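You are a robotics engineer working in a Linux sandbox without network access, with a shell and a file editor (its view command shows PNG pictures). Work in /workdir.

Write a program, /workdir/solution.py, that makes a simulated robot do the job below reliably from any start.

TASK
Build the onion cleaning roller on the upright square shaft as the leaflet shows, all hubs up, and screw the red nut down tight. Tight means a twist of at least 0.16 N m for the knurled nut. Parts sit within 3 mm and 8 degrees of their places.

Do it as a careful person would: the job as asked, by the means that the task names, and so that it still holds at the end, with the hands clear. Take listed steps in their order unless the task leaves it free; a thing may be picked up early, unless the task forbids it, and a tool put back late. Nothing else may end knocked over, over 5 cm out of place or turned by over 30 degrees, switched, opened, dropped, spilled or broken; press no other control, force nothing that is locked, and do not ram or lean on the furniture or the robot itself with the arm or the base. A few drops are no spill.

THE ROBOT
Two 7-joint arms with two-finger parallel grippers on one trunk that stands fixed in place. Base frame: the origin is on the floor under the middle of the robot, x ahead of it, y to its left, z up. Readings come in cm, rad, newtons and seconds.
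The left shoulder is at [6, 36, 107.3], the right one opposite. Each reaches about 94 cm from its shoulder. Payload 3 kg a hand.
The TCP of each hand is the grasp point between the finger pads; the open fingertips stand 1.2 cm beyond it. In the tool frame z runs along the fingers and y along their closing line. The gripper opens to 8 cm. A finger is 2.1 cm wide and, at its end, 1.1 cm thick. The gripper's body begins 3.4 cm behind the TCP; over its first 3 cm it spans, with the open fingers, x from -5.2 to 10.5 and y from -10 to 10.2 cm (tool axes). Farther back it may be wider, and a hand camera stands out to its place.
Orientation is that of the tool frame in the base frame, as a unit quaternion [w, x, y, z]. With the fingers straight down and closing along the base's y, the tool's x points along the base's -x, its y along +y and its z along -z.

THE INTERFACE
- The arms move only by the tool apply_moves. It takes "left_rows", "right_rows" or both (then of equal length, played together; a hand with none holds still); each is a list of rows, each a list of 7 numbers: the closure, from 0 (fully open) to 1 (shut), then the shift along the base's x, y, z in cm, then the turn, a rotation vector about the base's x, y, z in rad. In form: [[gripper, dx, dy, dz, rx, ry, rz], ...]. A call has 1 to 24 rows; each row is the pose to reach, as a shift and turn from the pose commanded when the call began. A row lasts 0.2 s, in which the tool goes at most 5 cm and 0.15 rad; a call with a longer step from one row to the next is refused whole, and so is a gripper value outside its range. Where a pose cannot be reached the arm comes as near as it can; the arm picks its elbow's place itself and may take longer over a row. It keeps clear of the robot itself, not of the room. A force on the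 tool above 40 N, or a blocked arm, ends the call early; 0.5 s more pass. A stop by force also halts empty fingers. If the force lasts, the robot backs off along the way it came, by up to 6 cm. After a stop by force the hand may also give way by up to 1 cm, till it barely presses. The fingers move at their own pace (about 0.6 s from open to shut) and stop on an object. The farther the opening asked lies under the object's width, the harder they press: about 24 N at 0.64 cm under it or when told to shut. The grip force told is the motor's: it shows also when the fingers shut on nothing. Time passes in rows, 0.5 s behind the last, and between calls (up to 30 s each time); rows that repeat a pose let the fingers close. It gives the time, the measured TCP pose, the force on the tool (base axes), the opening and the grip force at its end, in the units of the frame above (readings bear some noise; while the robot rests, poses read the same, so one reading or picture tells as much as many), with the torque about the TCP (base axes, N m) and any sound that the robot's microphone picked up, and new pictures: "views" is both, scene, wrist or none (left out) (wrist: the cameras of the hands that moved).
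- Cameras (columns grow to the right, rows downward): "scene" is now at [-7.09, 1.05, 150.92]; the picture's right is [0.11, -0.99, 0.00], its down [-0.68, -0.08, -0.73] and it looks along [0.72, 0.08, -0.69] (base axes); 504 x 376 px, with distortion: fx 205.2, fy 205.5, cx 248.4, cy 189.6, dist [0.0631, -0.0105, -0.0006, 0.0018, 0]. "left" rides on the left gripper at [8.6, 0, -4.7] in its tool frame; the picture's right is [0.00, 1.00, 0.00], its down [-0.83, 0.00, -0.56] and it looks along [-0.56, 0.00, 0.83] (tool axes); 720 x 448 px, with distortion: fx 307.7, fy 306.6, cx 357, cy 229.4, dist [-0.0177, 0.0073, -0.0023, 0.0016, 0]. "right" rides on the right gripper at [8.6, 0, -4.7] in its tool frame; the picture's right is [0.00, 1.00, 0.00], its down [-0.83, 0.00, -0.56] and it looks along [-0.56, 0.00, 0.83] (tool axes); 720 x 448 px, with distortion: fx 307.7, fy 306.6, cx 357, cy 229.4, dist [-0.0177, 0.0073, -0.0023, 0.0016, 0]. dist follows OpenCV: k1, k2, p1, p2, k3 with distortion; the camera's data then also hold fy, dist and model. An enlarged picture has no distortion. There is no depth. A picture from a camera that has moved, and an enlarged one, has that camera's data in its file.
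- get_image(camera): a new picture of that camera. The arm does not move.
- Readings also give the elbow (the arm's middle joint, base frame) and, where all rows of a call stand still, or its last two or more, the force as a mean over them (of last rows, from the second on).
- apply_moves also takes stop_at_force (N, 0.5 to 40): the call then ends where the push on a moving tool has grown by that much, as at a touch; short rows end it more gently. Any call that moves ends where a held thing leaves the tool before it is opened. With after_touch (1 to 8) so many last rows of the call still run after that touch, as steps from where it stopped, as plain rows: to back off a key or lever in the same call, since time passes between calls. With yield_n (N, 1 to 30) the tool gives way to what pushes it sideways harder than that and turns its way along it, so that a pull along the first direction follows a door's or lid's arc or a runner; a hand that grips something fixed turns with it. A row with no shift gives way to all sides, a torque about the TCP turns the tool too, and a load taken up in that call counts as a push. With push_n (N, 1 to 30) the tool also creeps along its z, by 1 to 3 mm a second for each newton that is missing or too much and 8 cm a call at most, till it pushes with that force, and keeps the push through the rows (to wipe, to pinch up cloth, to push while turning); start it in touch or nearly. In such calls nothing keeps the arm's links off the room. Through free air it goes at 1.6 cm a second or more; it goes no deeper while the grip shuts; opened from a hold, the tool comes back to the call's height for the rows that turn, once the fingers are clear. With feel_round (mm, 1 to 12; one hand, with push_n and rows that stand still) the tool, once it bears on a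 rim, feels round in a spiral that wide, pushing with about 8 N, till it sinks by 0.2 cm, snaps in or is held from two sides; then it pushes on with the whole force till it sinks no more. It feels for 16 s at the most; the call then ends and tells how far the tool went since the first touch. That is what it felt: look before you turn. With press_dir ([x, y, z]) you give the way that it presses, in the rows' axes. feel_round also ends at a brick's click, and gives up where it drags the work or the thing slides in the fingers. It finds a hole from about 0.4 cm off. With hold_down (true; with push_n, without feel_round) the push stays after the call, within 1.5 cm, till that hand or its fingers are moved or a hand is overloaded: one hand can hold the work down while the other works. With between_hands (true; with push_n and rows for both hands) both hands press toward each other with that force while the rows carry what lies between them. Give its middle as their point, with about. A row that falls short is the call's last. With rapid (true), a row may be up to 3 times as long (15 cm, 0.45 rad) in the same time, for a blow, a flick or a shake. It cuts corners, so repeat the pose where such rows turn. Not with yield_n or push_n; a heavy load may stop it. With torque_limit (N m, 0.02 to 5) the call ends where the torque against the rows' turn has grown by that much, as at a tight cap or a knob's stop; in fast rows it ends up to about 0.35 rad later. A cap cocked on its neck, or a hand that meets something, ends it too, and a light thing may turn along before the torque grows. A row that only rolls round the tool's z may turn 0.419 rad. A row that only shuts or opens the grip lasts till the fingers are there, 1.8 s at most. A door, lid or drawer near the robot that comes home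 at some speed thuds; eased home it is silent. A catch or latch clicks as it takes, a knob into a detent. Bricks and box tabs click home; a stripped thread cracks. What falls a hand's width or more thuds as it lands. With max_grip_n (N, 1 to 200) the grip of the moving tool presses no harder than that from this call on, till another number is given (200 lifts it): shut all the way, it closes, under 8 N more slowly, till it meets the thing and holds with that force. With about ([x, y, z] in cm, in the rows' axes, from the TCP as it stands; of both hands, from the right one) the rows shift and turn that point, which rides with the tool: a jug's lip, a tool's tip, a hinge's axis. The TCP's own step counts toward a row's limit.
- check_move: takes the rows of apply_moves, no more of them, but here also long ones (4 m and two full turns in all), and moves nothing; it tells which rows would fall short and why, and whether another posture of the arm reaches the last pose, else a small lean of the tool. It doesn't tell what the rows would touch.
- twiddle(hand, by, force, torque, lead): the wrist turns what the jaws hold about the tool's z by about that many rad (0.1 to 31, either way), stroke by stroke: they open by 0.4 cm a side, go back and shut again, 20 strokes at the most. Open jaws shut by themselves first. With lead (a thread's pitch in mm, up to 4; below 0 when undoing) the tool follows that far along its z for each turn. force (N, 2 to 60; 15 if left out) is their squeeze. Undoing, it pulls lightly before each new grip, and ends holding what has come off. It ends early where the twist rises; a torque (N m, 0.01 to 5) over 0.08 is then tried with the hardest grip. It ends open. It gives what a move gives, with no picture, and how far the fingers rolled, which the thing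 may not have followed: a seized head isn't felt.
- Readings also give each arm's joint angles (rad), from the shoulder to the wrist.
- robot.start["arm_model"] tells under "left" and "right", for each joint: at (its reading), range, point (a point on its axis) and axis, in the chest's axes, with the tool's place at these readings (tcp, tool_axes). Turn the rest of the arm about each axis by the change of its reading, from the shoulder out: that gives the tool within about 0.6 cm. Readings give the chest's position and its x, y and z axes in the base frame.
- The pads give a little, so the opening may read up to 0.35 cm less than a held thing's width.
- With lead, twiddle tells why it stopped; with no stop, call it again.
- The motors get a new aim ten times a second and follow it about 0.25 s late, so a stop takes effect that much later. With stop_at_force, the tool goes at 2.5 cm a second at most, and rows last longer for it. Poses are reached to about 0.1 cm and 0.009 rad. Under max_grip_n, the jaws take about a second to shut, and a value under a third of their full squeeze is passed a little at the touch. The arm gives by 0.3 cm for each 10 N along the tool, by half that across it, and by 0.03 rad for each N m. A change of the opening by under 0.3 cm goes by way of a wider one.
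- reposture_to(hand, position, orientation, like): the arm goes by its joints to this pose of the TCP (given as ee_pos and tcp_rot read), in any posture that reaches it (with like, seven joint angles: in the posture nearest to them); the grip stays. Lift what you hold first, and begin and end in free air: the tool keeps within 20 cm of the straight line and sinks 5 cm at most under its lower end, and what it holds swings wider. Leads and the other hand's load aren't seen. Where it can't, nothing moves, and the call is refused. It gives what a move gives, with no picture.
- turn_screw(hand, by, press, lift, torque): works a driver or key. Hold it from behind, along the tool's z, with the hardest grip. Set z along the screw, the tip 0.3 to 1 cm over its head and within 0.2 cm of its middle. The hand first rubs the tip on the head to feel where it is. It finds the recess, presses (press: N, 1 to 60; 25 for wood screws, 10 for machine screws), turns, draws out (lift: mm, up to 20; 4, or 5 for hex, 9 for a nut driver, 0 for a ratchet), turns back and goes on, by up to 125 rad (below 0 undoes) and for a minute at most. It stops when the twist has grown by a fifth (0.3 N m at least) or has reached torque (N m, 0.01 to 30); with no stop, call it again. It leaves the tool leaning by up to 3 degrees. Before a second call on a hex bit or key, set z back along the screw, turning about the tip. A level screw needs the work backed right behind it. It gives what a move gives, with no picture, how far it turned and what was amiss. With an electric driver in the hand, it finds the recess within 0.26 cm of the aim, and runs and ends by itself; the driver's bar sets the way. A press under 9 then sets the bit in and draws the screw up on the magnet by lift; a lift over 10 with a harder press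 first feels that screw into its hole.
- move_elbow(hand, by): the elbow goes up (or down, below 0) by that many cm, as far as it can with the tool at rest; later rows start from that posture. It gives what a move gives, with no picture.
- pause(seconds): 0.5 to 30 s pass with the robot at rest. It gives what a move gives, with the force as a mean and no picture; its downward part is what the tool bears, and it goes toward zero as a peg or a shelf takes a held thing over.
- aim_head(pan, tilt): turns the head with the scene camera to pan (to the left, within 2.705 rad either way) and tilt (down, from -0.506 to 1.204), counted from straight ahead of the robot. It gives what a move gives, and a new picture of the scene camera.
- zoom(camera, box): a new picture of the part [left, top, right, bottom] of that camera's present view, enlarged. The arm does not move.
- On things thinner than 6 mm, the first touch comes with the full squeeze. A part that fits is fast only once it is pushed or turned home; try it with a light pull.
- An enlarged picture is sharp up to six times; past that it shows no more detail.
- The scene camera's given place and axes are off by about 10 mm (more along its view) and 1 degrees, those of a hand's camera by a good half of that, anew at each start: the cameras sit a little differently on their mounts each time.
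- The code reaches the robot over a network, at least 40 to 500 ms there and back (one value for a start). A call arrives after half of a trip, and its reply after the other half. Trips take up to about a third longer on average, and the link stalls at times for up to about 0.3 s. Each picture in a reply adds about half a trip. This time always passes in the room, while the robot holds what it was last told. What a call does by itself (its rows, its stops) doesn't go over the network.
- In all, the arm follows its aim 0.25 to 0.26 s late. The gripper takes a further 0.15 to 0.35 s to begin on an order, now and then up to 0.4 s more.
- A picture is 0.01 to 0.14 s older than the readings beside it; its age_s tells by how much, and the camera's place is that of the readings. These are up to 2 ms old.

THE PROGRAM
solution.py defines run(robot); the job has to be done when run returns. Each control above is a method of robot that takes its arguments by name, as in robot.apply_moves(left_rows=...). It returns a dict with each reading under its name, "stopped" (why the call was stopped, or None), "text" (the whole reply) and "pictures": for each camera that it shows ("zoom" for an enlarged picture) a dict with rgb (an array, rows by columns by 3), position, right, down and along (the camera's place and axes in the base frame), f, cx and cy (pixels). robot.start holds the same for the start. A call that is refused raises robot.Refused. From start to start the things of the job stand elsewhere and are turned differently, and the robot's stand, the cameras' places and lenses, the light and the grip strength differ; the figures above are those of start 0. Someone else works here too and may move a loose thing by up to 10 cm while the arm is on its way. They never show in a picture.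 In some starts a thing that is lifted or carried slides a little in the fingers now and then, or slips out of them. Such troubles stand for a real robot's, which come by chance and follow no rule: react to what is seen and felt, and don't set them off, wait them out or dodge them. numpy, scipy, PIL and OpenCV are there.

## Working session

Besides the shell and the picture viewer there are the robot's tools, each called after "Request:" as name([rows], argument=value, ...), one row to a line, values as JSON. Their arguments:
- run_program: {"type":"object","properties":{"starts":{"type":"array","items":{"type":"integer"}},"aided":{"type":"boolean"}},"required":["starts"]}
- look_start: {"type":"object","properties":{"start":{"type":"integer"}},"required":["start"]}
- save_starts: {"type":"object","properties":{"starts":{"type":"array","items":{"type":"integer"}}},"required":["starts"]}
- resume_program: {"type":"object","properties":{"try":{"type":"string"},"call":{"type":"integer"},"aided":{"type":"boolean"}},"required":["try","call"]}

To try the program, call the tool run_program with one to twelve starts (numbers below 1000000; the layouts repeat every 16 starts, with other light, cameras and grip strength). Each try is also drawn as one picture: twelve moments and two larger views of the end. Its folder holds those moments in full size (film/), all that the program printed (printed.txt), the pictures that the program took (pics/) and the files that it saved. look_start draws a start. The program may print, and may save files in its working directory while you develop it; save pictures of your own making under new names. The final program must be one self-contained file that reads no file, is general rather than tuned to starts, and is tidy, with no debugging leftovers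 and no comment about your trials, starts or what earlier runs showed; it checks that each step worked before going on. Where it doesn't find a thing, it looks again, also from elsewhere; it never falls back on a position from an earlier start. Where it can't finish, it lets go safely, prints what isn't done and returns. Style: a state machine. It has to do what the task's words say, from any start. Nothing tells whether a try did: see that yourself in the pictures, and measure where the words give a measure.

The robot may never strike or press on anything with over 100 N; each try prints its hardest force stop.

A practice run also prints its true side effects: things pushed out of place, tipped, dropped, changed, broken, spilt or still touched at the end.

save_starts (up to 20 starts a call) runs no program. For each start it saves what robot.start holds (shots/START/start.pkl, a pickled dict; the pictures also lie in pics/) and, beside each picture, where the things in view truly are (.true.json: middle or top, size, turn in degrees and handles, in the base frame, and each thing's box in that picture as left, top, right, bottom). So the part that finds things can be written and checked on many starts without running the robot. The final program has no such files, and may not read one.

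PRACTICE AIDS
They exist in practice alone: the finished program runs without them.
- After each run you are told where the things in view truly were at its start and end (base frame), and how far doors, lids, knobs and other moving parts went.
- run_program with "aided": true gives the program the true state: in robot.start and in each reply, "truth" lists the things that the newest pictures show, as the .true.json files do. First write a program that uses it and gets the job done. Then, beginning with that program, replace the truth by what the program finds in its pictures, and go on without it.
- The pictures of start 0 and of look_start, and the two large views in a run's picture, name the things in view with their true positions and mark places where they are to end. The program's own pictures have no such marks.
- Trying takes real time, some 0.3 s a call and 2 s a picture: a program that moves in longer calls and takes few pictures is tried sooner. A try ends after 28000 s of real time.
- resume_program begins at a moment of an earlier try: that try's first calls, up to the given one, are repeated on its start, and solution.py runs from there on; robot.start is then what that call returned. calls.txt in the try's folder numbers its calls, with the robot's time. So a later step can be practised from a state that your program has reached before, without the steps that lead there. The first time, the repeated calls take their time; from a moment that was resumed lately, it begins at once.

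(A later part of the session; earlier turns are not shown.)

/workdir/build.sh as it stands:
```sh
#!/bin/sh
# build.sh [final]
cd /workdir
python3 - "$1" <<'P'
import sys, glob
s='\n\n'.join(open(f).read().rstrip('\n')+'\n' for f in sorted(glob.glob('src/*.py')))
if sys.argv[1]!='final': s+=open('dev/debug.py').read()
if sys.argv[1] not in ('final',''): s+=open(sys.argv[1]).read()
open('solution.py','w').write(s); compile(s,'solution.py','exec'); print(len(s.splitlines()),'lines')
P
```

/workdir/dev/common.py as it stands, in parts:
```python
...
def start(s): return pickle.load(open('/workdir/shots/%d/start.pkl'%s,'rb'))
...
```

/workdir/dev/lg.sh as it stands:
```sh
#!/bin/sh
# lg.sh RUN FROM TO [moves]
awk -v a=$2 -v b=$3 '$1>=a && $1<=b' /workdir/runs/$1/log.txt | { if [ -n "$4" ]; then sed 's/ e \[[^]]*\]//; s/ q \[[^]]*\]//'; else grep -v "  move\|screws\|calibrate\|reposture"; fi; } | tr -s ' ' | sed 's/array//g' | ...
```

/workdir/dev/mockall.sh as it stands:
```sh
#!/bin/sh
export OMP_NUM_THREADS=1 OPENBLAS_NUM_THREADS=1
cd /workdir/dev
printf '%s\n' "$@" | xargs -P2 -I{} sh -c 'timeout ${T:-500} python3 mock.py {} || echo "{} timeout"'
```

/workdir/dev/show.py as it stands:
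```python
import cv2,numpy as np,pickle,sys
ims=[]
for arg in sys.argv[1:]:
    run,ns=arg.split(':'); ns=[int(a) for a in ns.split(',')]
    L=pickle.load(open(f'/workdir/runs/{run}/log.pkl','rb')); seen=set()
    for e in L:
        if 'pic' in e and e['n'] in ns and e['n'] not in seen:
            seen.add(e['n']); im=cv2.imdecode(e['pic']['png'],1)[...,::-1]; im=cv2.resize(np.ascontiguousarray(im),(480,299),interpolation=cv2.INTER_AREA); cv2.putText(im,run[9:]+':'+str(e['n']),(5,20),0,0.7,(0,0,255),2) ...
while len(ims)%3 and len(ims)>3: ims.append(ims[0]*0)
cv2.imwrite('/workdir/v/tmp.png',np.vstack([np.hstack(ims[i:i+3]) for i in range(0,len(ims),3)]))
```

```bash
cd /workdir; grep -n "LAID" runs/035_start0/log.txt runs/035_start12/log.txt | cut -c1-100; awk '/LAY 5/{f=1} /THREAD 5/{f=0} f' runs/035_start0/log.txt | grep -v "move\|plan\|screws" | tr -s ' ' | cut -c1-150 | tail -22; awk '/LAY 3/{f=1} /THREAD 3/{f=0} f' runs/035_start12/log.txt | grep -v "plan\|screws" | tr -s ' ' | sed 's/ e \[[^]]*\]//; s/ q \[[^]]*\]//' | cut -c1-150 | tail -48
```

```text
runs/035_start0/log.txt:81:  41  111.0 LAID at [-4.35  4.25  2.  ]
runs/035_start0/log.txt:166:  94  273.3 LAID at [ 4.11 -4.38  4.  ]
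runs/035_start0/log.txt:323: 167  505.2 LAID at [ 4.11 -4.75  2.  ]
runs/035_start0/log.txt:441: 233  705.6 LAID at [-4.99  4.77  2.  ]
runs/035_start12/log.txt:82:  42  111.2 LAID at [-4.57  4.96  2.  ]
runs/035_start12/log.txt:160:  87  238.6 LAID at [ 3.93 -4.94  2.  ]
runs/035_start12/log.txt:320: 160  470.7 LAID at [ 4.67 -4.5   2.  ]
runs/035_start12/log.txt:472: 241  707.0 LAID at [-4.23 -4.83  2.  ]
 224 671.4 LAY 5 white spacer
 228 683.9 parts [('ball', 72.1, -17.4, 1.19), ('white', 66.5, -21.5, 0.92), ('white', 59.7, -19.5, 0.91), ('white', 63.7, -13.9, 0.91)] 0.4
 233 705.6 LAID at [-4.99 4.77 2. ]
 238 720.9 SURVEY 5 white spacer
 240 724.0 parts [('ball', 72.2, -17.4, 1.17), ('drive', 86.4, -28.1, 1.0), ('knurled', 76.1, -28.3, 1.0), ('white', 66.6, -21.5, 0.92), ('white', 59.
 243 733.8 reposture_to {'hand': 'right', 'position': [55.013850000000005, -35.9954, 116.41247924765015], 'orientation': [4.9025522844941906e-09, -0.0
 247 742.3 parts [('yellow', 90.1, 32.0, 0.96), ('blue', 74.4, 33.9, 0.92), ('blue', 77.4, 15.5, 0.92), ('white', 61.7, 9.3, 0.91)] 1.5
 249 746.7 parts [('ball', 72.1, -17.3, 1.2), ('blue', 77.4, 15.5, 0.93), ('white', 59.9, -19.4, 0.92), ('end', 79.9, -16.7, 0.92), ('white', 61.9, 9.
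 249 746.7 find_board [85.75 0.5 74. 0.01] 1.5
 249 746.7 APPROACH 5 white spacer
 251 755.2 parts [('white', 62.2, 9.5, 0.91)] 0.2
 251 755.2 APPROACH 5 white spacer
 255 770.7 parts [('white', 61.0, 11.4, 0.63)] 0.2
 255 770.7 APPROACH 5 white spacer
 257 776.9 parts [('white', 61.4, 11.5, 0.64)] 0.3
 257 776.9 APPROACH 5 white spacer
 259 783.4 parts [] 0.2
 259 783.4 APPROACH 5 white spacer
 261 790.2 parts [('white', 60.3, 10.9, 0.66)] 0.2
 261 790.2 GRIP 5 white spacer
 265 800.7 CARRY 5 white spacer
 187 566.9 parts [('white', 72.5, -2.1, 0.92), ('end', 80.2, -12.5, 0.9)] 0.3
 187 566.9 APPROACH 3 white spacer
 188 571.8 move right 14 {} [74.4, -5.86, 81.74] F [-0.5, -0.4, 0.4] w 4.4 
 189 571.8 parts [('white', 72.5, -2.1, 0.91)] 0.2
 189 571.8 fit white spacer place [72.48 -2.23 73.98] moved [-0. -0.18 0. ] turn [0. 0. 0.] score 0.71 1.2
 189 571.8 fit white spacer place [72.37 -1.81 74.57] moved [-0.11 0.25 -0.01] turn [22.92 7.25 0. ] score 0.81 1.1
 189 571.8 APPROACH 3 white spacer
 190 578.0 move right 9 {} [73.36, -5.02, 82.21] F [-0.1, 0.0, 1.4] w 4.4 
 191 578.0 parts [('white', 72.6, -2.1, 0.9)] 0.3
 191 578.0 fit white spacer place [72.55 -2.07 73.98] moved [-0.04 0.03 0. ] turn [0. 0. 0.] score 0.56 1.3
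 191 578.0 fit white spacer place [72.36 -1.81 74.59] moved [-0.23 0.3 0. ] turn [22.92 7.83 0. ] score 0.82 1.3
 191 578.0 GRIP 3 white spacer
 192 583.2 move right 5 {} [72.93, -3.27, 78.03] F [-0.7, 0.3, -0.1] w 4.4 
 193 585.2 move right 7 {'stop_at_force': 6} [72.65, -2.57, 76.2] F [1.1, 0.8, -0.3] w 4.4 stopped in row 7 (right hand): the force on the tool change
 194 586.1 move right 1 {} [72.65, -2.57, 76.2] F [-0.3, -0.2, 1.0] w 4.4 
 195 587.8 move right 5 {} [73.54, -5.18, 82.28] F [-0.7, -0.3, 0.2] w 4.4 
 195 587.8 APPROACH 3 white spacer
 196 591.5 move right 9 {} [74.54, -6.59, 81.41] F [0.7, -0.1, 0.5] w 4.4 
 197 591.5 parts [('white', 72.4, -2.1, 0.92)] 0.2
 197 591.5 fit white spacer place [72.47 -2.13 73.98] moved [ 0.11 -0.05 0. ] turn [0. 0. 0.] score 0.81 1.1
 197 591.5 fit white spacer place [72.55 -2.12 74.23] moved [ 0.19 -0.05 -0.35] turn [ 1.93 -4.6 0. ] score 0.82 1.2
 197 591.5 APPROACH 3 white spacer
 198 597.0 move right 5 {} [74.18, -5.94, 81.53] F [0.3, -0.1, 0.0] w 4.4 
 199 597.0 parts [('white', 72.3, -2.1, 0.91)] 0.2
 199 597.0 fit white spacer place [72.48 -2.23 73.98] moved [ 0.16 -0.1 0. ] turn [0. 0. 0.] score 0.71 1.1
 199 597.0 fit white spacer place [72.4 -1.81 74.58] moved [ 0.08 0.33 -0. ] turn [22.92 6.02 0. ] score 0.82 1.2
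 199 597.0 APPROACH 3 white spacer
 200 602.8 move right 5 {} [74.4, -6.61, 81.46] F [0.3, -0.1, -0.5] w 4.4 
 201 602.8 parts [('white', 72.4, -2.1, 0.92)] 0.3
 201 602.8 fit white spacer place [72.5 -2.13 73.98] moved [ 0.1 -0.05 0. ] turn [0. 0. 0.] score 0.81 1.3
 201 602.8 fit white spacer place [72.6 -2.13 74.14] moved [ 0.2 -0.04 -0.44] turn [ 1.88 -6.37 0. ] score 0.82 1.3
 201 602.8 APPROACH 3 white spacer
 202 608.7 move right 5 {} [75.07, -6.43, 80.9] F [-0.5, -0.1, -0.4] w 4.4 
 203 608.7 parts [('white', 72.3, -2.1, 0.92)] 0.3
 203 608.7 fit white spacer place [72.44 -2.12 73.98] moved [ 0.11 -0.01 0. ] turn [0. 0. 0.] score 0.81 1.3
 203 608.7 fit white spacer place [72.35 -1.94 74.26] moved [ 0.03 0.17 -0.33] turn [12.31 6.37 0. ] score 0.83 1.2
 203 608.7 GRIP 3 white spacer
 204 613.7 move right 5 {} [73.44, -3.68, 77.55] F [-0.1, -0.1, 0.3] w 4.4 
 205 615.8 move right 7 {'stop_at_force': 6} [72.55, -2.39, 75.69] F [-1.0, 0.0, -0.9] w 4.4 
 206 617.1 move right 1 {} [72.55, -2.4, 75.69] F [0.3, -0.6, -0.4] w 2.91 
 207 618.6 move right 4 {} [73.89, -4.54, 78.32] F [0.5, -0.4, -1.3] w 2.91 
 207 618.6 CARRY 3 white spacer
 208 622.7 move right 16 {} [67.75, 3.7, 102.46] F [0.7, -0.1, 0.3] w 2.91 
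 209 622.7 fit white spacer place [ 67.51 3.97 101.16] moved [-0.11 0.12 0.67] turn [ 9.9 5.77 -0.22] score 0.29 1.1
 209 622.7 fit white spacer place [ 67.47 4.18 101.55] moved [-0.15 0.33 1.06] turn [23.24 13.94 -0.19] score 0.50 1.0
 209 622.7 CARRY 3 white spacer
 210 627.5 move right 7 {} [67.58, 3.77, 102.0] F [-0.4, -0.2, 0.5] w 2.91 
 211 627.5 fit white spacer place [ 67.51 3.92 100.97] moved [-0.03 0.04 0.3 ] turn [ 0.26 -0.25 -0.1 ] score 0.47 1.0
```

```bash
cd /workdir; T=560 dev/mockall.sh 14 0 15 8 | cut -c1-600
```

```text
0 0 ok 28 [1.98 0.02] U 8:[90. 32.]0.75 U U
15 0 ok 45 [2.22 0.06] 1:[80.  8.]0.45 8:[90. 44.]0.60 U U 15:[ 74. -18.]0.60 U
8 0 ok 38 [1.71 0.21] U A8 DRAG8[94. 31.]l by[-8.  0.] A8 14:[ 90. -26.]0.60 U
14 0 ok 201 [-1.26  0.03] U A4 DRAG4[ 90. -11.]r by[-4.9  0.9] A4 A8 DRAG8[ 93. -44.]r DRAG8[ 92. -25.]r by[-7.9  1.4] A8 A8 DRAG8[ 93. -44.]r DRAG8[ 93. -44.]r DRAG8[ 93. -44.]r !drag:r(b-0.4 s0.13) by[0. 8.] A8 A8 DRAG8[ 93. -36.]r by[-4.3  2.5] A8 U
```

```bash
cd /workdir; python3 dev/show.py 035_start0:249,251,255,257,259,261; W=170 dev/lg.sh 035_start0 251 268 | grep "fit" | cut -c1-150
```

```text
 251 755.2 fit white spacer place [62.15 9.48 74. ] moved [-0.04 0.02 0. ] turn [0. 0. 0.] score 0.80 1.1
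 251 755.2 fit white spacer place [62.39 9.19 74.88] moved [ 0.21 -0.27 0.27] turn [-20.37 -21.61 0. ] score 0.85 1.2
 255 770.7 fit white spacer place [61.82 9.81 75. ] moved [-0.58 0.62 0. ] turn [0. 0. 0.] score 0.47 1.2
 255 770.7 fit white spacer place [61.71 9.91 75.04] moved [-0.68 0.72 -0.56] turn [-17.05 -15.6 0. ] score 0.79 1.2
 257 776.9 fit white spacer place [61.12 11.11 74. ] moved [-0.3 -0.41 0. ] turn [0. 0. 0.] score 0.30 1.4
 257 776.9 fit white spacer place [61.8 10.21 75.23] moved [ 0.38 -1.3 0.63] turn [-10.77 -20.86 0. ] score 0.77 1.3
 259 783.4 fit white spacer place [62.09 9.47 74. ] moved [ 0.29 -0.75 0. ] turn [0. 0. 0.] score 0.63 1.4
 259 783.4 fit white spacer place [62.29 9.25 74.74] moved [ 0.49 -0.97 0.14] turn [-21.79 -21.54 0. ] score 0.81 1.3
 261 790.2 fit white spacer place [62.2 9.41 74. ] moved [-0.09 0.16 0. ] turn [0. 0. 0.] score 0.56 1.3
 261 790.2 fit white spacer place [62.24 9.3 74.71] moved [-0.05 0.05 0.11] turn [-19.68 -21.67 0. ] score 0.82 1.3
 267 806.0 fit white spacer place [ 67.66 3.63 100.7 ] moved [ 0.12 -0.35 0.02] turn [-2.85 -0.26 -0. ] score 0.51 1.1
```

View /workdir/v/tmp.png

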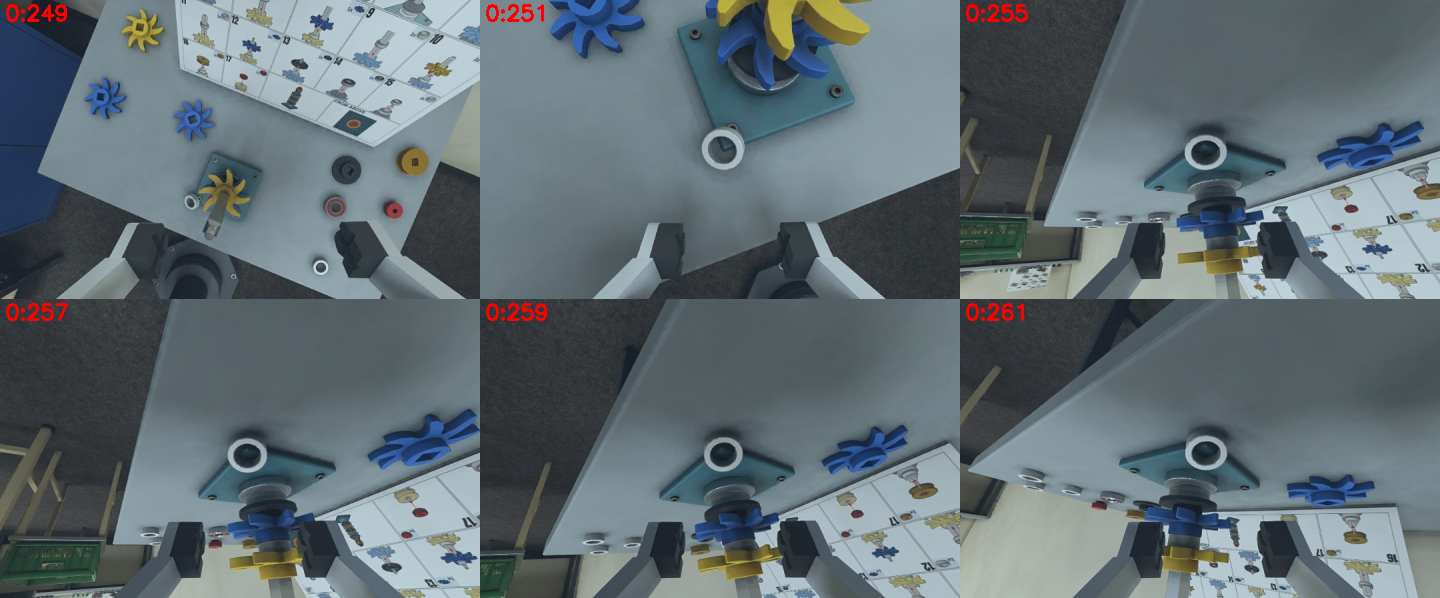

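```bash
cd /workdir; cp -r src dev/src_036; ./build.sh final; python3 -m pyflakes solution.py 2>/dev/null; grep -n "open(\|pickle\|_say\|DEBUG\|truth" solution.py; md5sum solution.py
```

```text
1648 lines
bb1cd6ea8332c267d2f3cea5e5261c13  solution.py
```

Request:
run_program(starts=[196,197,198,199,200,201,202,203,204,205,206,207])

```text
start 196: the program ran to its end; ended at 929 s after 316 calls; force stops 0; side effects: none; picture: runs/036_start196/film.png
truly, at the start (base frame, cm): ball bearing middle [69.5, -8.4, 74.6], turned -95.0 degrees; end flange middle [80.6, -4.8, 74.6], turned -79.0 degrees; blue star middle [62.9, 17.9, 74.9], turned -77.0 degrees; white spacer middle [58.5, -1.8, 74.5], turned -100.0 degrees; yellow star middle [63.3, 34.4, 74.9], turned -77.0 degrees; white spacer middle [63.2, -14.8, 74.5], turned -109.0 degrees; blue star middle [75.1, 31.0, 74.9], turned -77.0 degrees; white spacer middle [58.4, -21.3, 74.5], turned -101.0 degrees; yellow star middle [89.0, 34.9, 74.9], turned -92.0 degrees; white spacer middle [60.1, -28.1, 74.5], turned -86.0 degrees; blue star middle [78.6, 19.7, 74.9], turned -89.0 degrees; end flange middle [80.0, -20.0, 74.6], turned -102.0 degrees; ball bearing middle [71.5, -17.4, 74.6], turned -65.0 degrees; white spacer middle [70.2, -27.3, 74.5], turned -116.0 degrees; drive pulley middle [90.8, -24.3, 74.8], turned -101.0 degrees; knurled nut middle [82.4, -27.8, 74.8], turned 58.0 degrees
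truly, at the end (base frame, cm): ball bearing middle [67.5, 4.0, 77.0], turned -95.0 degrees; end flange middle [67.5, 4.1, 78.2], turned -90.0 degrees; blue star middle [67.5, 4.0, 79.8], turned -90.0 degrees; white spacer middle [67.6, 4.0, 81.2], turned -104.0 degrees; yellow star middle [67.5, 4.1, 82.7], turned -90.0 degrees; white spacer middle [67.4, 4.0, 84.1], turned -86.0 degrees; blue star middle [67.5, 4.0, 91.3], turned -90.0 degrees; white spacer middle [67.5, 4.0, 87.0], turned -72.0 degrees; yellow star middle [67.5, 4.0, 88.4], turned -90.0 degrees; white spacer middle [67.5, 4.0, 95.2], turned -63.0 degrees; blue star middle [67.5, 4.1, 85.5], turned -90.0 degrees; end flange middle [67.5, 4.0, 92.8], turned -90.0 degrees; ball bearing middle [67.5, 4.0, 94.1], turned -44.0 degrees; white spacer middle [67.5, 4.0, 89.9], turned -94.0 degrees; drive pulley middle [67.5, 4.0, 96.6], turned -91.0 degrees; knurled nut middle [67.5, 4.0, 98.2], turned 80.0 degrees

start 197: the program ran to its end; ended at 899 s after 300 calls; force stops 0; side effects: none; picture: runs/036_start197/film.png
truly, at the start (base frame, cm): ball bearing middle [68.8, -7.9, 74.6], turned -85.0 degrees; end flange middle [78.3, -3.1, 74.6], turned -117.0 degrees; blue star middle [62.5, 16.9, 74.9], turned -72.0 degrees; white spacer middle [59.8, -4.5, 74.5], turned -98.0 degrees; yellow star middle [64.0, 33.7, 74.9], turned -93.0 degrees; white spacer middle [60.3, -9.7, 74.5], turned -109.0 degrees; blue star middle [75.4, 33.4, 74.9], turned -70.0 degrees; white spacer middle [57.9, -15.8, 74.5], turned -94.0 degrees; yellow star middle [87.9, 34.7, 74.9], turned -93.0 degrees; white spacer middle [61.6, -26.4, 74.5], turned -139.0 degrees; blue star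 middle [77.9, 18.9, 74.9], turned -51.0 degrees; end flange middle [77.6, -14.2, 74.6], turned -109.0 degrees; ball bearing middle [69.9, -19.6, 74.6], turned -89.0 degrees; white spacer middle [77.6, -24.7, 74.5], turned -79.0 degrees; drive pulley middle [85.0, -28.4, 74.8], turned -69.0 degrees; knurled nut middle [68.1, -13.7, 74.8], turned 82.0 degrees
truly, at the end (base frame, cm): ball bearing middle [67.5, 4.0, 77.0], turned -44.0 degrees; end flange middle [67.5, 4.0, 78.2], turned -89.0 degrees; blue star middle [67.5, 4.0, 79.8], turned -89.0 degrees; white spacer middle [67.5, 4.0, 81.2], turned -100.0 degrees; yellow star middle [67.5, 4.0, 82.7], turned -91.0 degrees; white spacer middle [67.5, 4.0, 84.1], turned -106.0 degrees; blue star middle [67.5, 4.0, 91.3], turned -90.0 degrees; white spacer middle [67.6, 4.1, 87.0], turned -74.0 degrees; yellow star middle [67.5, 4.0, 88.4], turned -90.0 degrees; white spacer middle [67.5, 4.0, 95.2], turned -115.0 degrees; blue star middle [67.5, 4.0, 85.5], turned -90.0 degrees; end flange middle [67.5, 4.0, 92.8], turned -90.0 degrees; ball bearing middle [67.5, 4.1, 94.1], turned -67.0 degrees; white spacer middle [67.5, 4.1, 89.9], turned -56.0 degrees; drive pulley middle [67.5, 4.0, 96.6], turned 0.0 degrees; knurled nut middle [67.5, 4.0, 98.2], turned 104.0 degrees

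start 198: the program ran to its end; ended at 969 s after 309 calls; force stops 0; side effects: none; picture: runs/036_start198/film.png
truly, at the start (base frame, cm): ball bearing middle [69.6, -7.0, 74.6], turned -72.0 degrees; end flange middle [77.2, -5.9, 74.6], turned -77.0 degrees; blue star middle [62.3, 17.1, 74.9], turned -71.0 degrees; white spacer middle [59.4, -3.3, 74.5], turned -72.0 degrees; yellow star middle [62.6, 30.3, 74.9], turned -85.0 degrees; white spacer middle [61.2, -9.0, 74.5], turned -83.0 degrees; blue star middle [73.9, 31.3, 74.9], turned -79.0 degrees; white spacer middle [60.4, -15.8, 74.5], turned -72.0 degrees; yellow star middle [88.8, 35.0, 74.9], turned -80.0 degrees; white spacer middle [62.3, -29.5, 74.5], turned -118.0 degrees; blue star middle [79.6, 11.4, 74.9], turned -70.0 degrees; end flange middle [79.3, -15.8, 74.6], turned -112.0 degrees; ball bearing middle [69.8, -15.4, 74.6], turned -74.0 degrees; white spacer middle [68.4, -26.9, 74.5], turned -72.0 degrees; drive pulley middle [88.0, -27.0, 74.8], turned -101.0 degrees; knurled nut middle [74.8, -24.3, 74.8], turned 106.0 degrees
truly, at the end (base frame, cm): ball bearing middle [67.5, 4.0, 77.0], turned -72.0 degrees; end flange middle [67.5, 4.0, 78.2], turned -91.0 degrees; blue star middle [67.5, 4.1, 79.8], turned -90.0 degrees; yellow star middle [67.5, 4.0, 82.7], turned -90.0 degrees; white spacer middle [67.5, 4.0, 84.1], turned -83.0 degrees; blue star middle [67.5, 4.0, 91.3], turned -90.0 degrees; white spacer middle [67.5, 4.0, 87.0], turned -49.0 degrees; yellow star middle [67.5, 4.0, 88.4], turned -90.0 degrees; white spacer middle [67.5, 4.0, 95.2], turned -95.0 degrees; blue star middle [67.5, 4.1, 85.5], turned -90.0 degrees; end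 flange middle [67.5, 4.1, 92.8], turned -90.0 degrees; ball bearing middle [67.5, 4.0, 94.1], turned -51.0 degrees; white spacer middle [67.6, 4.1, 89.9], turned -47.0 degrees; drive pulley middle [67.5, 4.0, 96.6], turned -90.0 degrees; knurled nut middle [67.5, 4.0, 98.2], turned 133.0 degrees

start 199: the program ran to its end; ended at 871 s after 297 calls; force stops 0; side effects: none; picture: runs/036_start199/film.png
truly, at the start (base frame, cm): ball bearing middle [71.2, -10.0, 74.6], turned -83.0 degrees; end flange middle [79.1, -4.5, 74.6], turned -93.0 degrees; blue star middle [62.0, 18.2, 74.9], turned -81.0 degrees; white spacer middle [65.2, -7.9, 74.5], turned -67.0 degrees; yellow star middle [62.3, 32.8, 74.9], turned -94.0 degrees; white spacer middle [59.2, -11.4, 74.5], turned -104.0 degrees; blue star middle [74.7, 31.5, 74.9], turned -65.0 degrees; white spacer middle [61.5, -19.3, 74.5], turned -79.0 degrees; yellow star middle [91.6, 33.1, 74.9], turned -70.0 degrees; white spacer middle [62.0, -24.6, 74.5], turned -89.0 degrees; blue star middle [81.0, 19.4, 74.9], turned -97.0 degrees; end flange middle [83.8, -17.1, 74.6], turned -82.0 degrees; ball bearing middle [70.2, -18.5, 74.6], turned -104.0 degrees; white spacer middle [74.3, -29.2, 74.5], turned -99.0 degrees; drive pulley middle [89.6, -27.3, 74.8], turned -70.0 degrees; knurled nut middle [80.4, -29.1, 74.8], turned 76.0 degrees
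truly, at the end (base frame, cm): ball bearing middle [67.5, 4.0, 77.0], turned -60.0 degrees; end flange middle [67.5, 4.0, 78.2], turned -90.0 degrees; blue star middle [67.5, 4.0, 79.8], turned -90.0 degrees; yellow star middle [67.5, 4.0, 82.7], turned -90.0 degrees; white spacer middle [67.5, 4.0, 84.1], turned -107.0 degrees; blue star middle [67.5, 4.0, 91.3], turned -90.0 degrees; white spacer middle [67.5, 4.0, 87.0], turned -54.0 degrees; yellow star middle [67.5, 4.0, 88.4], turned -89.0 degrees; white spacer middle [67.5, 4.0, 89.9], turned -68.0 degrees; blue star middle [67.5, 4.0, 85.5], turned -91.0 degrees; end flange middle [67.5, 4.0, 92.8], turned -90.0 degrees; ball bearing middle [67.5, 4.0, 94.1], turned -81.0 degrees; white spacer middle [67.5, 4.0, 95.2], turned -76.0 degrees; drive pulley middle [67.5, 4.0, 96.6], turned -89.0 degrees; knurled nut middle [67.5, 4.0, 98.2], turned 103.0 degrees

start 200: the program ran to its end; ended at 973 s after 304 calls; force stops 0; side effects: none; picture: runs/036_start200/film.png
truly, at the start (base frame, cm): ball bearing middle [72.1, -10.1, 74.6], turned -94.0 degrees; end flange middle [80.4, -7.9, 74.6], turned -110.0 degrees; blue star middle [61.1, 16.5, 74.9], turned -75.0 degrees; white spacer middle [61.0, -6.0, 74.5], turned -63.0 degrees; yellow star middle [62.9, 30.0, 74.9], turned -77.0 degrees; white spacer middle [59.9, -12.4, 74.5], turned -98.0 degrees; blue star middle [75.5, 30.9, 74.9], turned -81.0 degrees; white spacer middle [61.2, -20.8, 74.5], turned -130.0 degrees; yellow star middle [94.1, 30.9, 74.9], turned -76.0 degrees; white spacer middle [59.8, -27.5, 74.5], turned -92.0 degrees; blue star middle [76.8, 19.5, 74.9], turned -95.0 degrees; end flange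 middle [80.1, -17.5, 74.6], turned -100.0 degrees; ball bearing middle [68.7, -17.5, 74.6], turned -106.0 degrees; white spacer middle [73.3, -24.4, 74.5], turned -86.0 degrees; drive pulley middle [90.5, -25.9, 74.8], turned -75.0 degrees; knurled nut middle [80.5, -26.7, 74.8], turned 95.0 degrees
truly, at the end (base frame, cm): ball bearing middle [67.5, 4.0, 77.0], turned -72.0 degrees; end flange middle [67.5, 4.0, 78.2], turned -90.0 degrees; blue star middle [67.5, 4.0, 79.8], turned -90.0 degrees; yellow star middle [67.5, 4.0, 82.7], turned -90.0 degrees; white spacer middle [67.5, 4.1, 84.1], turned -73.0 degrees; blue star middle [67.5, 4.0, 91.3], turned -90.0 degrees; white spacer middle [67.5, 4.0, 87.0], turned -107.0 degrees; yellow star middle [67.5, 4.0, 88.4], turned -90.0 degrees; white spacer middle [67.5, 4.0, 95.2], turned -70.0 degrees; blue star middle [67.5, 4.0, 85.5], turned -90.0 degrees; end flange middle [67.5, 4.0, 92.8], turned -90.0 degrees; ball bearing middle [67.5, 4.0, 94.1], turned -83.0 degrees; white spacer middle [67.5, 4.0, 89.9], turned -64.0 degrees; drive pulley middle [67.5, 4.0, 96.6], turned -90.0 degrees; knurled nut middle [67.5, 4.0, 98.2], turned 120.0 degrees

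start 201: the program ran to its end; ended at 1020 s after 347 calls; force stops 0; side effects: none; picture: runs/036_start201/film.png
truly, at the start (base frame, cm): ball bearing middle [70.5, -7.1, 74.6], turned -86.0 degrees; end flange middle [80.3, -3.9, 74.6], turned -87.0 degrees; blue star middle [62.5, 16.7, 74.9], turned -78.0 degrees; white spacer middle [60.4, -8.0, 74.5], turned -89.0 degrees; yellow star middle [62.7, 28.5, 74.9], turned -89.0 degrees; white spacer middle [59.8, -14.2, 74.5], turned -99.0 degrees; blue star middle [74.6, 30.0, 74.9], turned -94.0 degrees; white spacer middle [63.2, -20.4, 74.5], turned -65.0 degrees; yellow star middle [91.6, 34.3, 74.9], turned -75.0 degrees; white spacer middle [60.7, -28.2, 74.5], turned -83.0 degrees; blue star middle [81.0, 7.2, 74.9], turned -68.0 degrees; end flange middle [77.8, -13.4, 74.6], turned -80.0 degrees; ball bearing middle [69.2, -16.3, 74.6], turned -81.0 degrees; white spacer middle [76.2, -22.8, 74.5], turned -94.0 degrees; drive pulley middle [86.0, -26.0, 74.8], turned -63.0 degrees; knurled nut middle [74.4, -29.6, 74.8], turned 67.0 degrees
truly, at the end (base frame, cm): ball bearing middle [67.5, 4.0, 77.0], turned -97.0 degrees; end flange middle [67.5, 4.0, 78.2], turned -90.0 degrees; blue star middle [67.4, 4.0, 79.8], turned -90.0 degrees; white spacer middle [67.5, 4.0, 81.2], turned -92.0 degrees; yellow star middle [67.5, 4.0, 82.7], turned -91.0 degrees; white spacer middle [67.5, 4.0, 84.1], turned -76.0 degrees; blue star middle [67.5, 4.0, 91.3], turned -89.0 degrees; white spacer middle [67.5, 4.0, 87.0], turned -42.0 degrees; yellow star middle [67.5, 4.0, 88.4], turned -90.0 degrees; white spacer middle [67.5, 4.0, 95.2], turned -60.0 degrees; blue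 star middle [67.5, 4.0, 85.5], turned -90.0 degrees; end flange middle [67.5, 4.0, 92.8], turned -90.0 degrees; ball bearing middle [67.5, 4.0, 94.1], turned -58.0 degrees; white spacer middle [67.5, 4.0, 89.9], turned -73.0 degrees; drive pulley middle [67.5, 4.0, 96.6], turned 0.0 degrees; knurled nut middle [67.5, 4.0, 98.2], turned 82.0 degrees

start 202: the program ran to its end; ended at 969 s after 317 calls; force stops 0; side effects: none; picture: runs/036_start202/film.png
truly, at the start (base frame, cm): ball bearing middle [70.1, -10.1, 74.6], turned -81.0 degrees; end flange middle [77.5, -7.8, 74.6], turned -91.0 degrees; blue star middle [61.6, 18.4, 74.9], turned -77.0 degrees; white spacer middle [60.0, -8.1, 74.5], turned -87.0 degrees; yellow star middle [63.4, 31.9, 74.9], turned -98.0 degrees; white spacer middle [61.5, -14.4, 74.5], turned -86.0 degrees; blue star middle [75.5, 34.4, 74.9], turned -76.0 degrees; white spacer middle [61.5, -19.3, 74.5], turned -85.0 degrees; yellow star middle [91.5, 33.3, 74.9], turned -80.0 degrees; white spacer middle [62.5, -25.0, 74.5], turned -123.0 degrees; blue star middle [78.9, 19.4, 74.9], turned -55.0 degrees; end flange middle [79.0, -17.5, 74.6], turned -89.0 degrees; ball bearing middle [70.5, -18.6, 74.6], turned -93.0 degrees; white spacer middle [68.7, -28.3, 74.5], turned -132.0 degrees; drive pulley middle [88.4, -27.0, 74.8], turned -66.0 degrees; knurled nut middle [80.4, -24.0, 74.8], turned 78.0 degrees
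truly, at the end (base frame, cm): ball bearing middle [67.5, 4.0, 77.0], turned -25.0 degrees; end flange middle [67.5, 4.0, 78.2], turned -91.0 degrees; blue star middle [67.5, 4.1, 79.8], turned -90.0 degrees; white spacer middle [67.4, 4.0, 81.2], turned -49.0 degrees; yellow star middle [67.5, 4.0, 82.7], turned -90.0 degrees; white spacer middle [67.5, 4.1, 84.1], turned -84.0 degrees; blue star middle [67.5, 4.0, 91.3], turned -90.0 degrees; white spacer middle [67.5, 4.1, 87.0], turned -63.0 degrees; yellow star middle [67.5, 4.0, 88.4], turned -90.0 degrees; white spacer middle [67.5, 4.0, 89.9], turned -102.0 degrees; blue star middle [67.5, 4.0, 85.5], turned -90.0 degrees; end flange middle [67.5, 4.0, 92.8], turned -90.0 degrees; ball bearing middle [67.5, 4.1, 94.1], turned -71.0 degrees; white spacer middle [67.4, 4.0, 95.2], turned -109.0 degrees; drive pulley middle [67.5, 4.0, 96.6], turned -90.0 degrees; knurled nut middle [67.5, 4.0, 98.2], turned 105.0 degrees

start 203: the program ran to its end; ended at 900 s after 303 calls; force stops 0; side effects: none; picture: runs/036_start203/film.png
truly, at the start (base frame, cm): ball bearing middle [72.8, -7.5, 74.6], turned -89.0 degrees; end flange middle [81.4, -2.2, 74.6], turned -94.0 degrees; blue star middle [62.9, 17.6, 74.9], turned -70.0 degrees; white spacer middle [64.8, -7.2, 74.5], turned -80.0 degrees; yellow star middle [63.7, 34.1, 74.9], turned -93.0 degrees; white spacer middle [58.9, -14.7, 74.5], turned -80.0 degrees; blue star middle [75.4, 31.9, 74.9], turned -77.0 degrees; white spacer middle [61.2, -20.7, 74.5], turned -94.0 degrees; yellow star middle [92.7, 34.3, 74.9], turned -85.0 degrees; white spacer middle [62.5, -28.9, 74.5], turned -88.0 degrees; blue star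 middle [77.5, 20.4, 74.9], turned -95.0 degrees; end flange middle [81.3, -15.7, 74.6], turned -122.0 degrees; ball bearing middle [70.2, -17.7, 74.6], turned -103.0 degrees; white spacer middle [68.9, -28.8, 74.5], turned -127.0 degrees; drive pulley middle [89.5, -26.8, 74.8], turned -110.0 degrees; knurled nut middle [79.5, -27.0, 74.8], turned 121.0 degrees
truly, at the end (base frame, cm): ball bearing middle [67.5, 4.0, 77.0], turned -87.0 degrees; end flange middle [67.5, 4.0, 78.2], turned -90.0 degrees; blue star middle [67.5, 4.0, 79.8], turned -90.0 degrees; yellow star middle [67.5, 4.0, 82.7], turned -90.0 degrees; white spacer middle [67.5, 4.0, 84.1], turned -59.0 degrees; blue star middle [67.5, 4.0, 91.3], turned -90.0 degrees; white spacer middle [67.5, 4.0, 87.0], turned -73.0 degrees; yellow star middle [67.5, 4.0, 88.4], turned -90.0 degrees; white spacer middle [67.6, 4.0, 95.2], turned -66.0 degrees; blue star middle [67.5, 4.0, 85.5], turned -91.0 degrees; end flange middle [67.5, 4.0, 92.8], turned -89.0 degrees; ball bearing middle [67.6, 4.0, 94.1], turned -80.0 degrees; white spacer middle [67.5, 4.1, 89.9], turned -104.0 degrees; drive pulley middle [67.5, 4.0, 96.6], turned -90.0 degrees; knurled nut middle [67.5, 4.0, 98.2], turned 149.0 degrees

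start 204: the program ran to its end; ended at 990 s after 304 calls; force stops 0; side effects: none; picture: runs/036_start204/film.png
truly, at the start (base frame, cm): ball bearing middle [68.4, -10.8, 74.6], turned -87.0 degrees; end flange middle [79.4, -2.0, 74.6], turned -93.0 degrees; blue star middle [61.3, 16.3, 74.9], turned -74.0 degrees; white spacer middle [59.7, -4.3, 74.5], turned -114.0 degrees; yellow star middle [62.0, 31.7, 74.9], turned -84.0 degrees; white spacer middle [60.1, -10.8, 74.5], turned -95.0 degrees; blue star middle [73.9, 33.9, 74.9], turned -60.0 degrees; white spacer middle [59.0, -17.8, 74.5], turned -92.0 degrees; yellow star middle [87.7, 34.0, 74.9], turned -101.0 degrees; white spacer middle [61.7, -24.5, 74.5], turned -116.0 degrees; blue star middle [74.5, 20.3, 74.9], turned -94.0 degrees; end flange middle [80.2, -12.5, 74.6], turned -85.0 degrees; ball bearing middle [71.6, -18.6, 74.6], turned -73.0 degrees; white spacer middle [68.3, -24.5, 74.5], turned -98.0 degrees; drive pulley middle [87.6, -27.0, 74.8], turned -57.0 degrees; knurled nut middle [78.9, -27.8, 74.8], turned 112.0 degrees
truly, at the end (base frame, cm): ball bearing middle [67.5, 4.0, 77.0], turned -65.0 degrees; end flange middle [67.5, 4.0, 78.2], turned -90.0 degrees; blue star middle [67.5, 4.0, 79.8], turned -90.0 degrees; white spacer middle [67.5, 4.0, 81.2], turned -114.0 degrees; yellow star middle [67.5, 4.0, 82.7], turned -90.0 degrees; white spacer middle [67.5, 4.0, 84.1], turned -95.0 degrees; blue star middle [67.5, 4.0, 91.3], turned -90.0 degrees; white spacer middle [67.5, 4.0, 87.0], turned -59.0 degrees; yellow star middle [67.5, 4.0, 88.4], turned -179.0 degrees; white spacer middle [67.5, 4.0, 95.2], turned -93.0 degrees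; blue star middle [67.5, 4.0, 85.5], turned -90.0 degrees; end flange middle [67.5, 4.0, 92.8], turned -90.0 degrees; ball bearing middle [67.5, 4.0, 94.1], turned -51.0 degrees; white spacer middle [67.5, 4.0, 89.9], turned -76.0 degrees; drive pulley middle [67.5, 4.0, 96.6], turned -90.0 degrees; knurled nut middle [67.5, 4.0, 98.2], turned 136.0 degrees

start 205: the program ran to its end; ended at 944 s after 320 calls; force stops 0; side effects: none; picture: runs/036_start205/film.png
truly, at the start (base frame, cm): ball bearing middle [69.9, -10.5, 74.6], turned -84.0 degrees; end flange middle [78.1, -3.5, 74.6], turned -123.0 degrees; blue star middle [62.6, 17.4, 74.9], turned -80.0 degrees; white spacer middle [60.3, -7.0, 74.5], turned -114.0 degrees; yellow star middle [61.4, 29.1, 74.9], turned -87.0 degrees; white spacer middle [61.7, -13.3, 74.5], turned -107.0 degrees; blue star middle [76.1, 33.1, 74.9], turned -88.0 degrees; white spacer middle [61.0, -20.4, 74.5], turned -98.0 degrees; yellow star middle [90.6, 31.3, 74.9], turned -73.0 degrees; white spacer middle [58.4, -29.5, 74.5], turned -111.0 degrees; blue star middle [75.9, 21.4, 74.9], turned -77.0 degrees; end flange middle [80.0, -16.7, 74.6], turned -78.0 degrees; ball bearing middle [69.1, -17.6, 74.6], turned -70.0 degrees; white spacer middle [70.2, -26.7, 74.5], turned -97.0 degrees; drive pulley middle [88.5, -25.6, 74.8], turned -113.0 degrees; knurled nut middle [76.2, -24.2, 74.8], turned 96.0 degrees
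truly, at the end (base frame, cm): ball bearing middle [67.5, 4.0, 77.0], turned -67.0 degrees; end flange middle [67.5, 4.0, 78.2], turned -91.0 degrees; blue star middle [67.5, 4.0, 79.8], turned -90.0 degrees; yellow star middle [67.5, 4.0, 82.7], turned -90.0 degrees; white spacer middle [67.4, 4.0, 84.1], turned -75.0 degrees; blue star middle [67.5, 4.1, 91.3], turned -91.0 degrees; white spacer middle [67.5, 4.0, 87.0], turned -75.0 degrees; yellow star middle [67.5, 4.0, 88.4], turned -90.0 degrees; white spacer middle [67.5, 4.0, 95.2], turned -88.0 degrees; blue star middle [67.5, 4.0, 85.5], turned -90.0 degrees; end flange middle [67.5, 4.0, 92.8], turned -90.0 degrees; ball bearing middle [67.5, 4.0, 94.1], turned -54.0 degrees; white spacer middle [67.5, 4.0, 89.9], turned -74.0 degrees; drive pulley middle [67.5, 4.0, 96.6], turned -89.0 degrees; knurled nut middle [67.5, 4.0, 98.2], turned 121.0 degrees

start 206: the program ran to its end; ended at 1241 s after 335 calls; force stops 0; side effects: none; picture: runs/036_start206/film.png
truly, at the start (base frame, cm): ball bearing middle [62.8, -30.9, 74.6], turned -138.0 degrees; end flange middle [54.2, -25.4, 74.6], turned -162.0 degrees; blue star middle [77.7, -13.8, 74.9], turned -171.0 degrees; white spacer middle [54.5, -15.1, 74.5], turned 172.0 degrees; yellow star middle [90.2, -11.4, 74.9], turned -164.0 degrees; white spacer middle [48.1, -10.7, 74.5], turned 163.0 degrees; blue star middle [91.9, -25.3, 74.9], turned -162.0 degrees; white spacer middle [40.9, -8.5, 74.5], turned -168.0 degrees; yellow star middle [92.8, -43.6, 74.9], turned -179.0 degrees; white spacer middle [31.8, -10.9, 74.5], turned 169.0 degrees; blue star middle [80.9, -28.7, 74.9], turned 180.0 degrees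; end flange middle [44.2, -27.2, 74.6], turned -161.0 degrees; ball bearing middle [44.0, -17.8, 74.6], turned -173.0 degrees; white spacer middle [37.4, -17.7, 74.5], turned 169.0 degrees; drive pulley middle [33.9, -38.4, 74.8], turned 167.0 degrees; knurled nut middle [36.0, -25.7, 74.8], turned -6.0 degrees
truly, at the end (base frame, cm): ball bearing middle [64.0, -17.5, 77.0], turned -130.0 degrees; end flange middle [64.0, -17.5, 78.2], turned 180.0 degrees; blue star middle [64.0, -17.5, 79.8], turned 180.0 degrees; white spacer middle [64.1, -17.5, 81.2], turned 172.0 degrees; yellow star middle [64.0, -17.5, 82.7], turned -180.0 degrees; white spacer middle [64.0, -17.5, 84.1], turned 163.0 degrees; blue star middle [64.0, -17.5, 91.3], turned -90.0 degrees; yellow star middle [64.0, -17.5, 88.4], turned 180.0 degrees; blue star middle [64.0, -17.5, 85.5], turned 180.0 degrees; end flange middle [64.0, -17.5, 92.8], turned -180.0 degrees; ball bearing middle [64.0, -17.5, 94.1], turned -150.0 degrees; white spacer middle [64.0, -17.5, 89.9], turned -168.0 degrees; drive pulley middle [64.0, -17.5, 96.6], turned -179.0 degrees; knurled nut middle [64.0, -17.5, 98.2], turned 21.0 degrees; leaflet middle [64.3, -48.1, 87.3], turned 174.0 degrees

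start 207: the program ran to its end; ended at 949 s after 302 calls; force stops 0; side effects: none; picture: runs/036_start207/film.png
truly, at the start (base frame, cm): ball bearing middle [69.3, 2.6, 74.6], turned -80.0 degrees; end flange middle [80.1, 7.8, 74.6], turned -104.0 degrees; blue star middle [63.0, 27.5, 74.9], turned -75.0 degrees; white spacer middle [61.0, 3.9, 74.5], turned -94.0 degrees; yellow star middle [63.6, 39.0, 74.9], turned -98.0 degrees; white spacer middle [58.9, -2.2, 74.5], turned -103.0 degrees; blue star middle [75.5, 41.2, 74.9], turned -85.0 degrees; white spacer middle [58.4, -9.5, 74.5], turned -86.0 degrees; yellow star middle [90.3, 43.8, 74.9], turned -68.0 degrees; white spacer middle [59.2, -18.6, 74.5], turned -91.0 degrees; blue star middle [74.9, 25.1, 74.9], turned -97.0 degrees; end flange middle [78.1, -4.6, 74.6], turned -112.0 degrees; ball bearing middle [70.5, -9.1, 74.6], turned -96.0 degrees; white spacer middle [68.5, -16.4, 74.5], turned -115.0 degrees; drive pulley middle [86.5, -18.1, 74.8], turned -88.0 degrees; knurled nut middle [74.4, -17.7, 74.8], turned 86.0 degrees
truly, at the end (base frame, cm): ball bearing middle [67.5, 14.0, 77.0], turned -57.0 degrees; end flange middle [67.5, 14.0, 78.2], turned -89.0 degrees; blue star middle [67.5, 14.0, 85.5], turned -90.0 degrees; white spacer middle [67.5, 14.0, 81.2], turned -72.0 degrees; yellow star middle [67.5, 14.0, 82.7], turned 180.0 degrees; white spacer middle [67.5, 14.0, 84.1], turned -80.0 degrees; blue star middle [67.5, 14.0, 91.3], turned -90.0 degrees; white spacer middle [67.5, 14.0, 87.0], turned -64.0 degrees; yellow star middle [67.5, 14.0, 88.4], turned -90.0 degrees; blue star middle [67.5, 14.0, 79.8], turned -90.0 degrees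; end flange middle [67.5, 14.0, 92.8], turned -89.0 degrees; ball bearing middle [67.5, 14.0, 94.1], turned -74.0 degrees; white spacer middle [67.5, 14.0, 89.9], turned -93.0 degrees; drive pulley middle [67.5, 14.0, 96.6], turned -91.0 degrees; knurled nut middle [67.5, 14.0, 98.2], turned 131.0 degrees
```

```bash
cd /workdir; ls runs/036_start206 runs/036_start206/film; for d in runs/036_*; do echo "$d printed: $(wc -c < $d/printed.txt) twiddles: $(grep -c twiddle $d/calls.txt)"; done; head -3 runs/036_start206/calls.txt; grep -h -o '"name": "leaflet"[^}]*' shots/14/pics/*.true.json | head -2; python3 - <<'P'
import json,glob
for f in glob.glob('/workdir/shots/14/pics/*.true.json'):
    j=json.load(open(f)); print([ (k) for k in j], [t for t in j['things'] if 'leaf' in t['name']])
P
grep -rh "leaflet middle" /workdir/runs/*/*.txt 2>/dev/null | grep -o "leaflet middle[^;]*" | sort | uniq -c | head
```

```text
runs/036_start206:
calls.txt
film
film.png
pics
printed.txt
solution.py

runs/036_start206/film:
00_0s.png
01_54s.png
02_83s.png
03_130s.png
04_194s.png
05_248s.png
06_380s.png
07_476s.png
08_663s.png
09_924s.png
10_1030s.png
11_1241s.png
runs/036_start196 printed: 0 twiddles: 3
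runs/036_start197 printed: 0 twiddles: 3
runs/036_start198 printed: 0 twiddles: 3
runs/036_start199 printed: 0 twiddles: 3
runs/036_start200 printed: 0 twiddles: 3
runs/036_start201 printed: 0 twiddles: 3
runs/036_start202 printed: 0 twiddles: 3
runs/036_start203 printed: 0 twiddles: 3
runs/036_start204 printed: 0 twiddles: 3
runs/036_start205 printed: 0 twiddles: 3
runs/036_start206 printed: 0 twiddles: 3
runs/036_start207 printed: 0 twiddles: 3
1 15.4 s apply_moves
2 16.8 s reposture_to
3 18.8 s apply_moves
['time_s', 'things'] []
['time_s', 'things'] []
['time_s', 'things'] []
```

View /workdir/runs/036_start206/film.png

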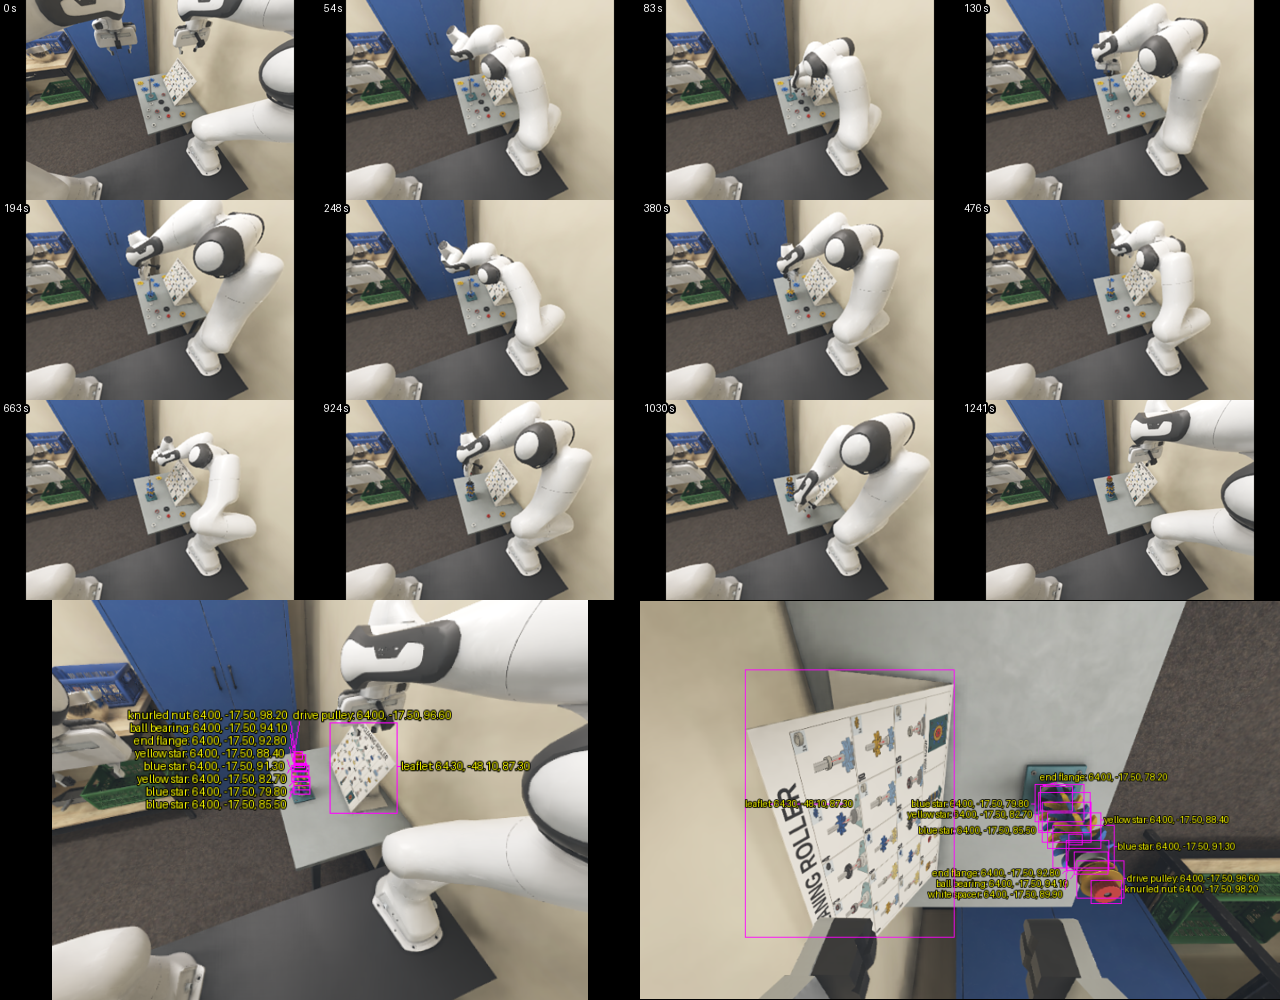

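```bash
cd /workdir; cat > dev/seq.py <<'P'
import sys,glob,re
for d in sorted(glob.glob('/workdir/runs/%s*'%sys.argv[1])):
    c=[l.split() for l in open(d+'/calls.txt')]; m={'apply_moves':'.','get_image':'G','zoom':'Z','reposture_to':'r','twiddle':'T','aim_head':'h'}
    s=''.join(m[x[-1]] for x in c)
    print(d[-3:],'double looks at the shaft:',[x.start()+1 for x in re.finditer('ZZ',s)])
    t=re.sub(r'r?\.{1,6}r?\.{0,6}G\.{4,7}Z\.{4,6}Z','o',s); t=re.sub(r'(\.{1,3}r?\.{0,2}Z){6,}','[cal]',t); print('   ',t)
P
python3 dev/seq.py 036; ls runs/036_start201/pics | head -5
```

```text
196 double looks at the shaft: [240, 243]
    [cal].G.G[cal].Goooooooooooo.G.......ZZ.ZZ.G...G.Gooo.G.....Z..TTT..Z..
197 double looks at the shaft: []
    [cal].G.G[cal].G.G......Gooooooooooooooo.G.....Z..TTT..Z..
198 double looks at the shaft: []
    [cal].G.G[cal].Goooooooooo...G......Gooooo..r..G.....Z......TTT..Z..
199 double looks at the shaft: []
    [cal].G.G[cal].Gooooooooooooooo.G.....Z..TTT..Z..
200 double looks at the shaft: []
    [cal].G.G[cal].Goo..r..Goooooo....G.........Gooooooo.G.....Z..TTT..Z..
201 double looks at the shaft: [45, 48, 185, 188]
    [cal].G.G[cal].G.G........ZZ.ZZ.G...G.Gooooooo...G.......ZZ.ZZ.G...G.Goooooooo.G.....Z.....TTT..Z..
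202 double looks at the shaft: [49, 52]
    [cal].G.G[cal].G..G.......ZZ.ZZ.G...G.Gooo...G.....Z.......Zooooooooooo.G.....Z..TTT..Z..
203 double looks at the shaft: []
    [cal].G.G[cal].Goooo...G......Go...Goooooooooo.G.....Z..TTT..Z..
204 double looks at the shaft: []
    [cal].G.G[cal].Goooooooooo...G......G.Gooooo.G.....Z...TTT..Z..
205 double looks at the shaft: [240, 243]
    [cal].G.G[cal].Goooooooooooo.G.......ZZ.ZZ.G...G.Gooo..r..G.....Z...TTT..Z..
206 double looks at the shaft: []
    [cal].G.G.Goooo..r...G.........Goooo.r...G.G.........G.....GGG.........G.....G.........Gooooo.Goo.G.....Z.....TTT..Z..
207 double looks at the shaft: []
    [cal].G.G[cal]..Gooooooooooooooo.....G.....Z......TTT..Z..
000_left.json
000_left.png
000_right.json
000_right.png
000_scene.json
```

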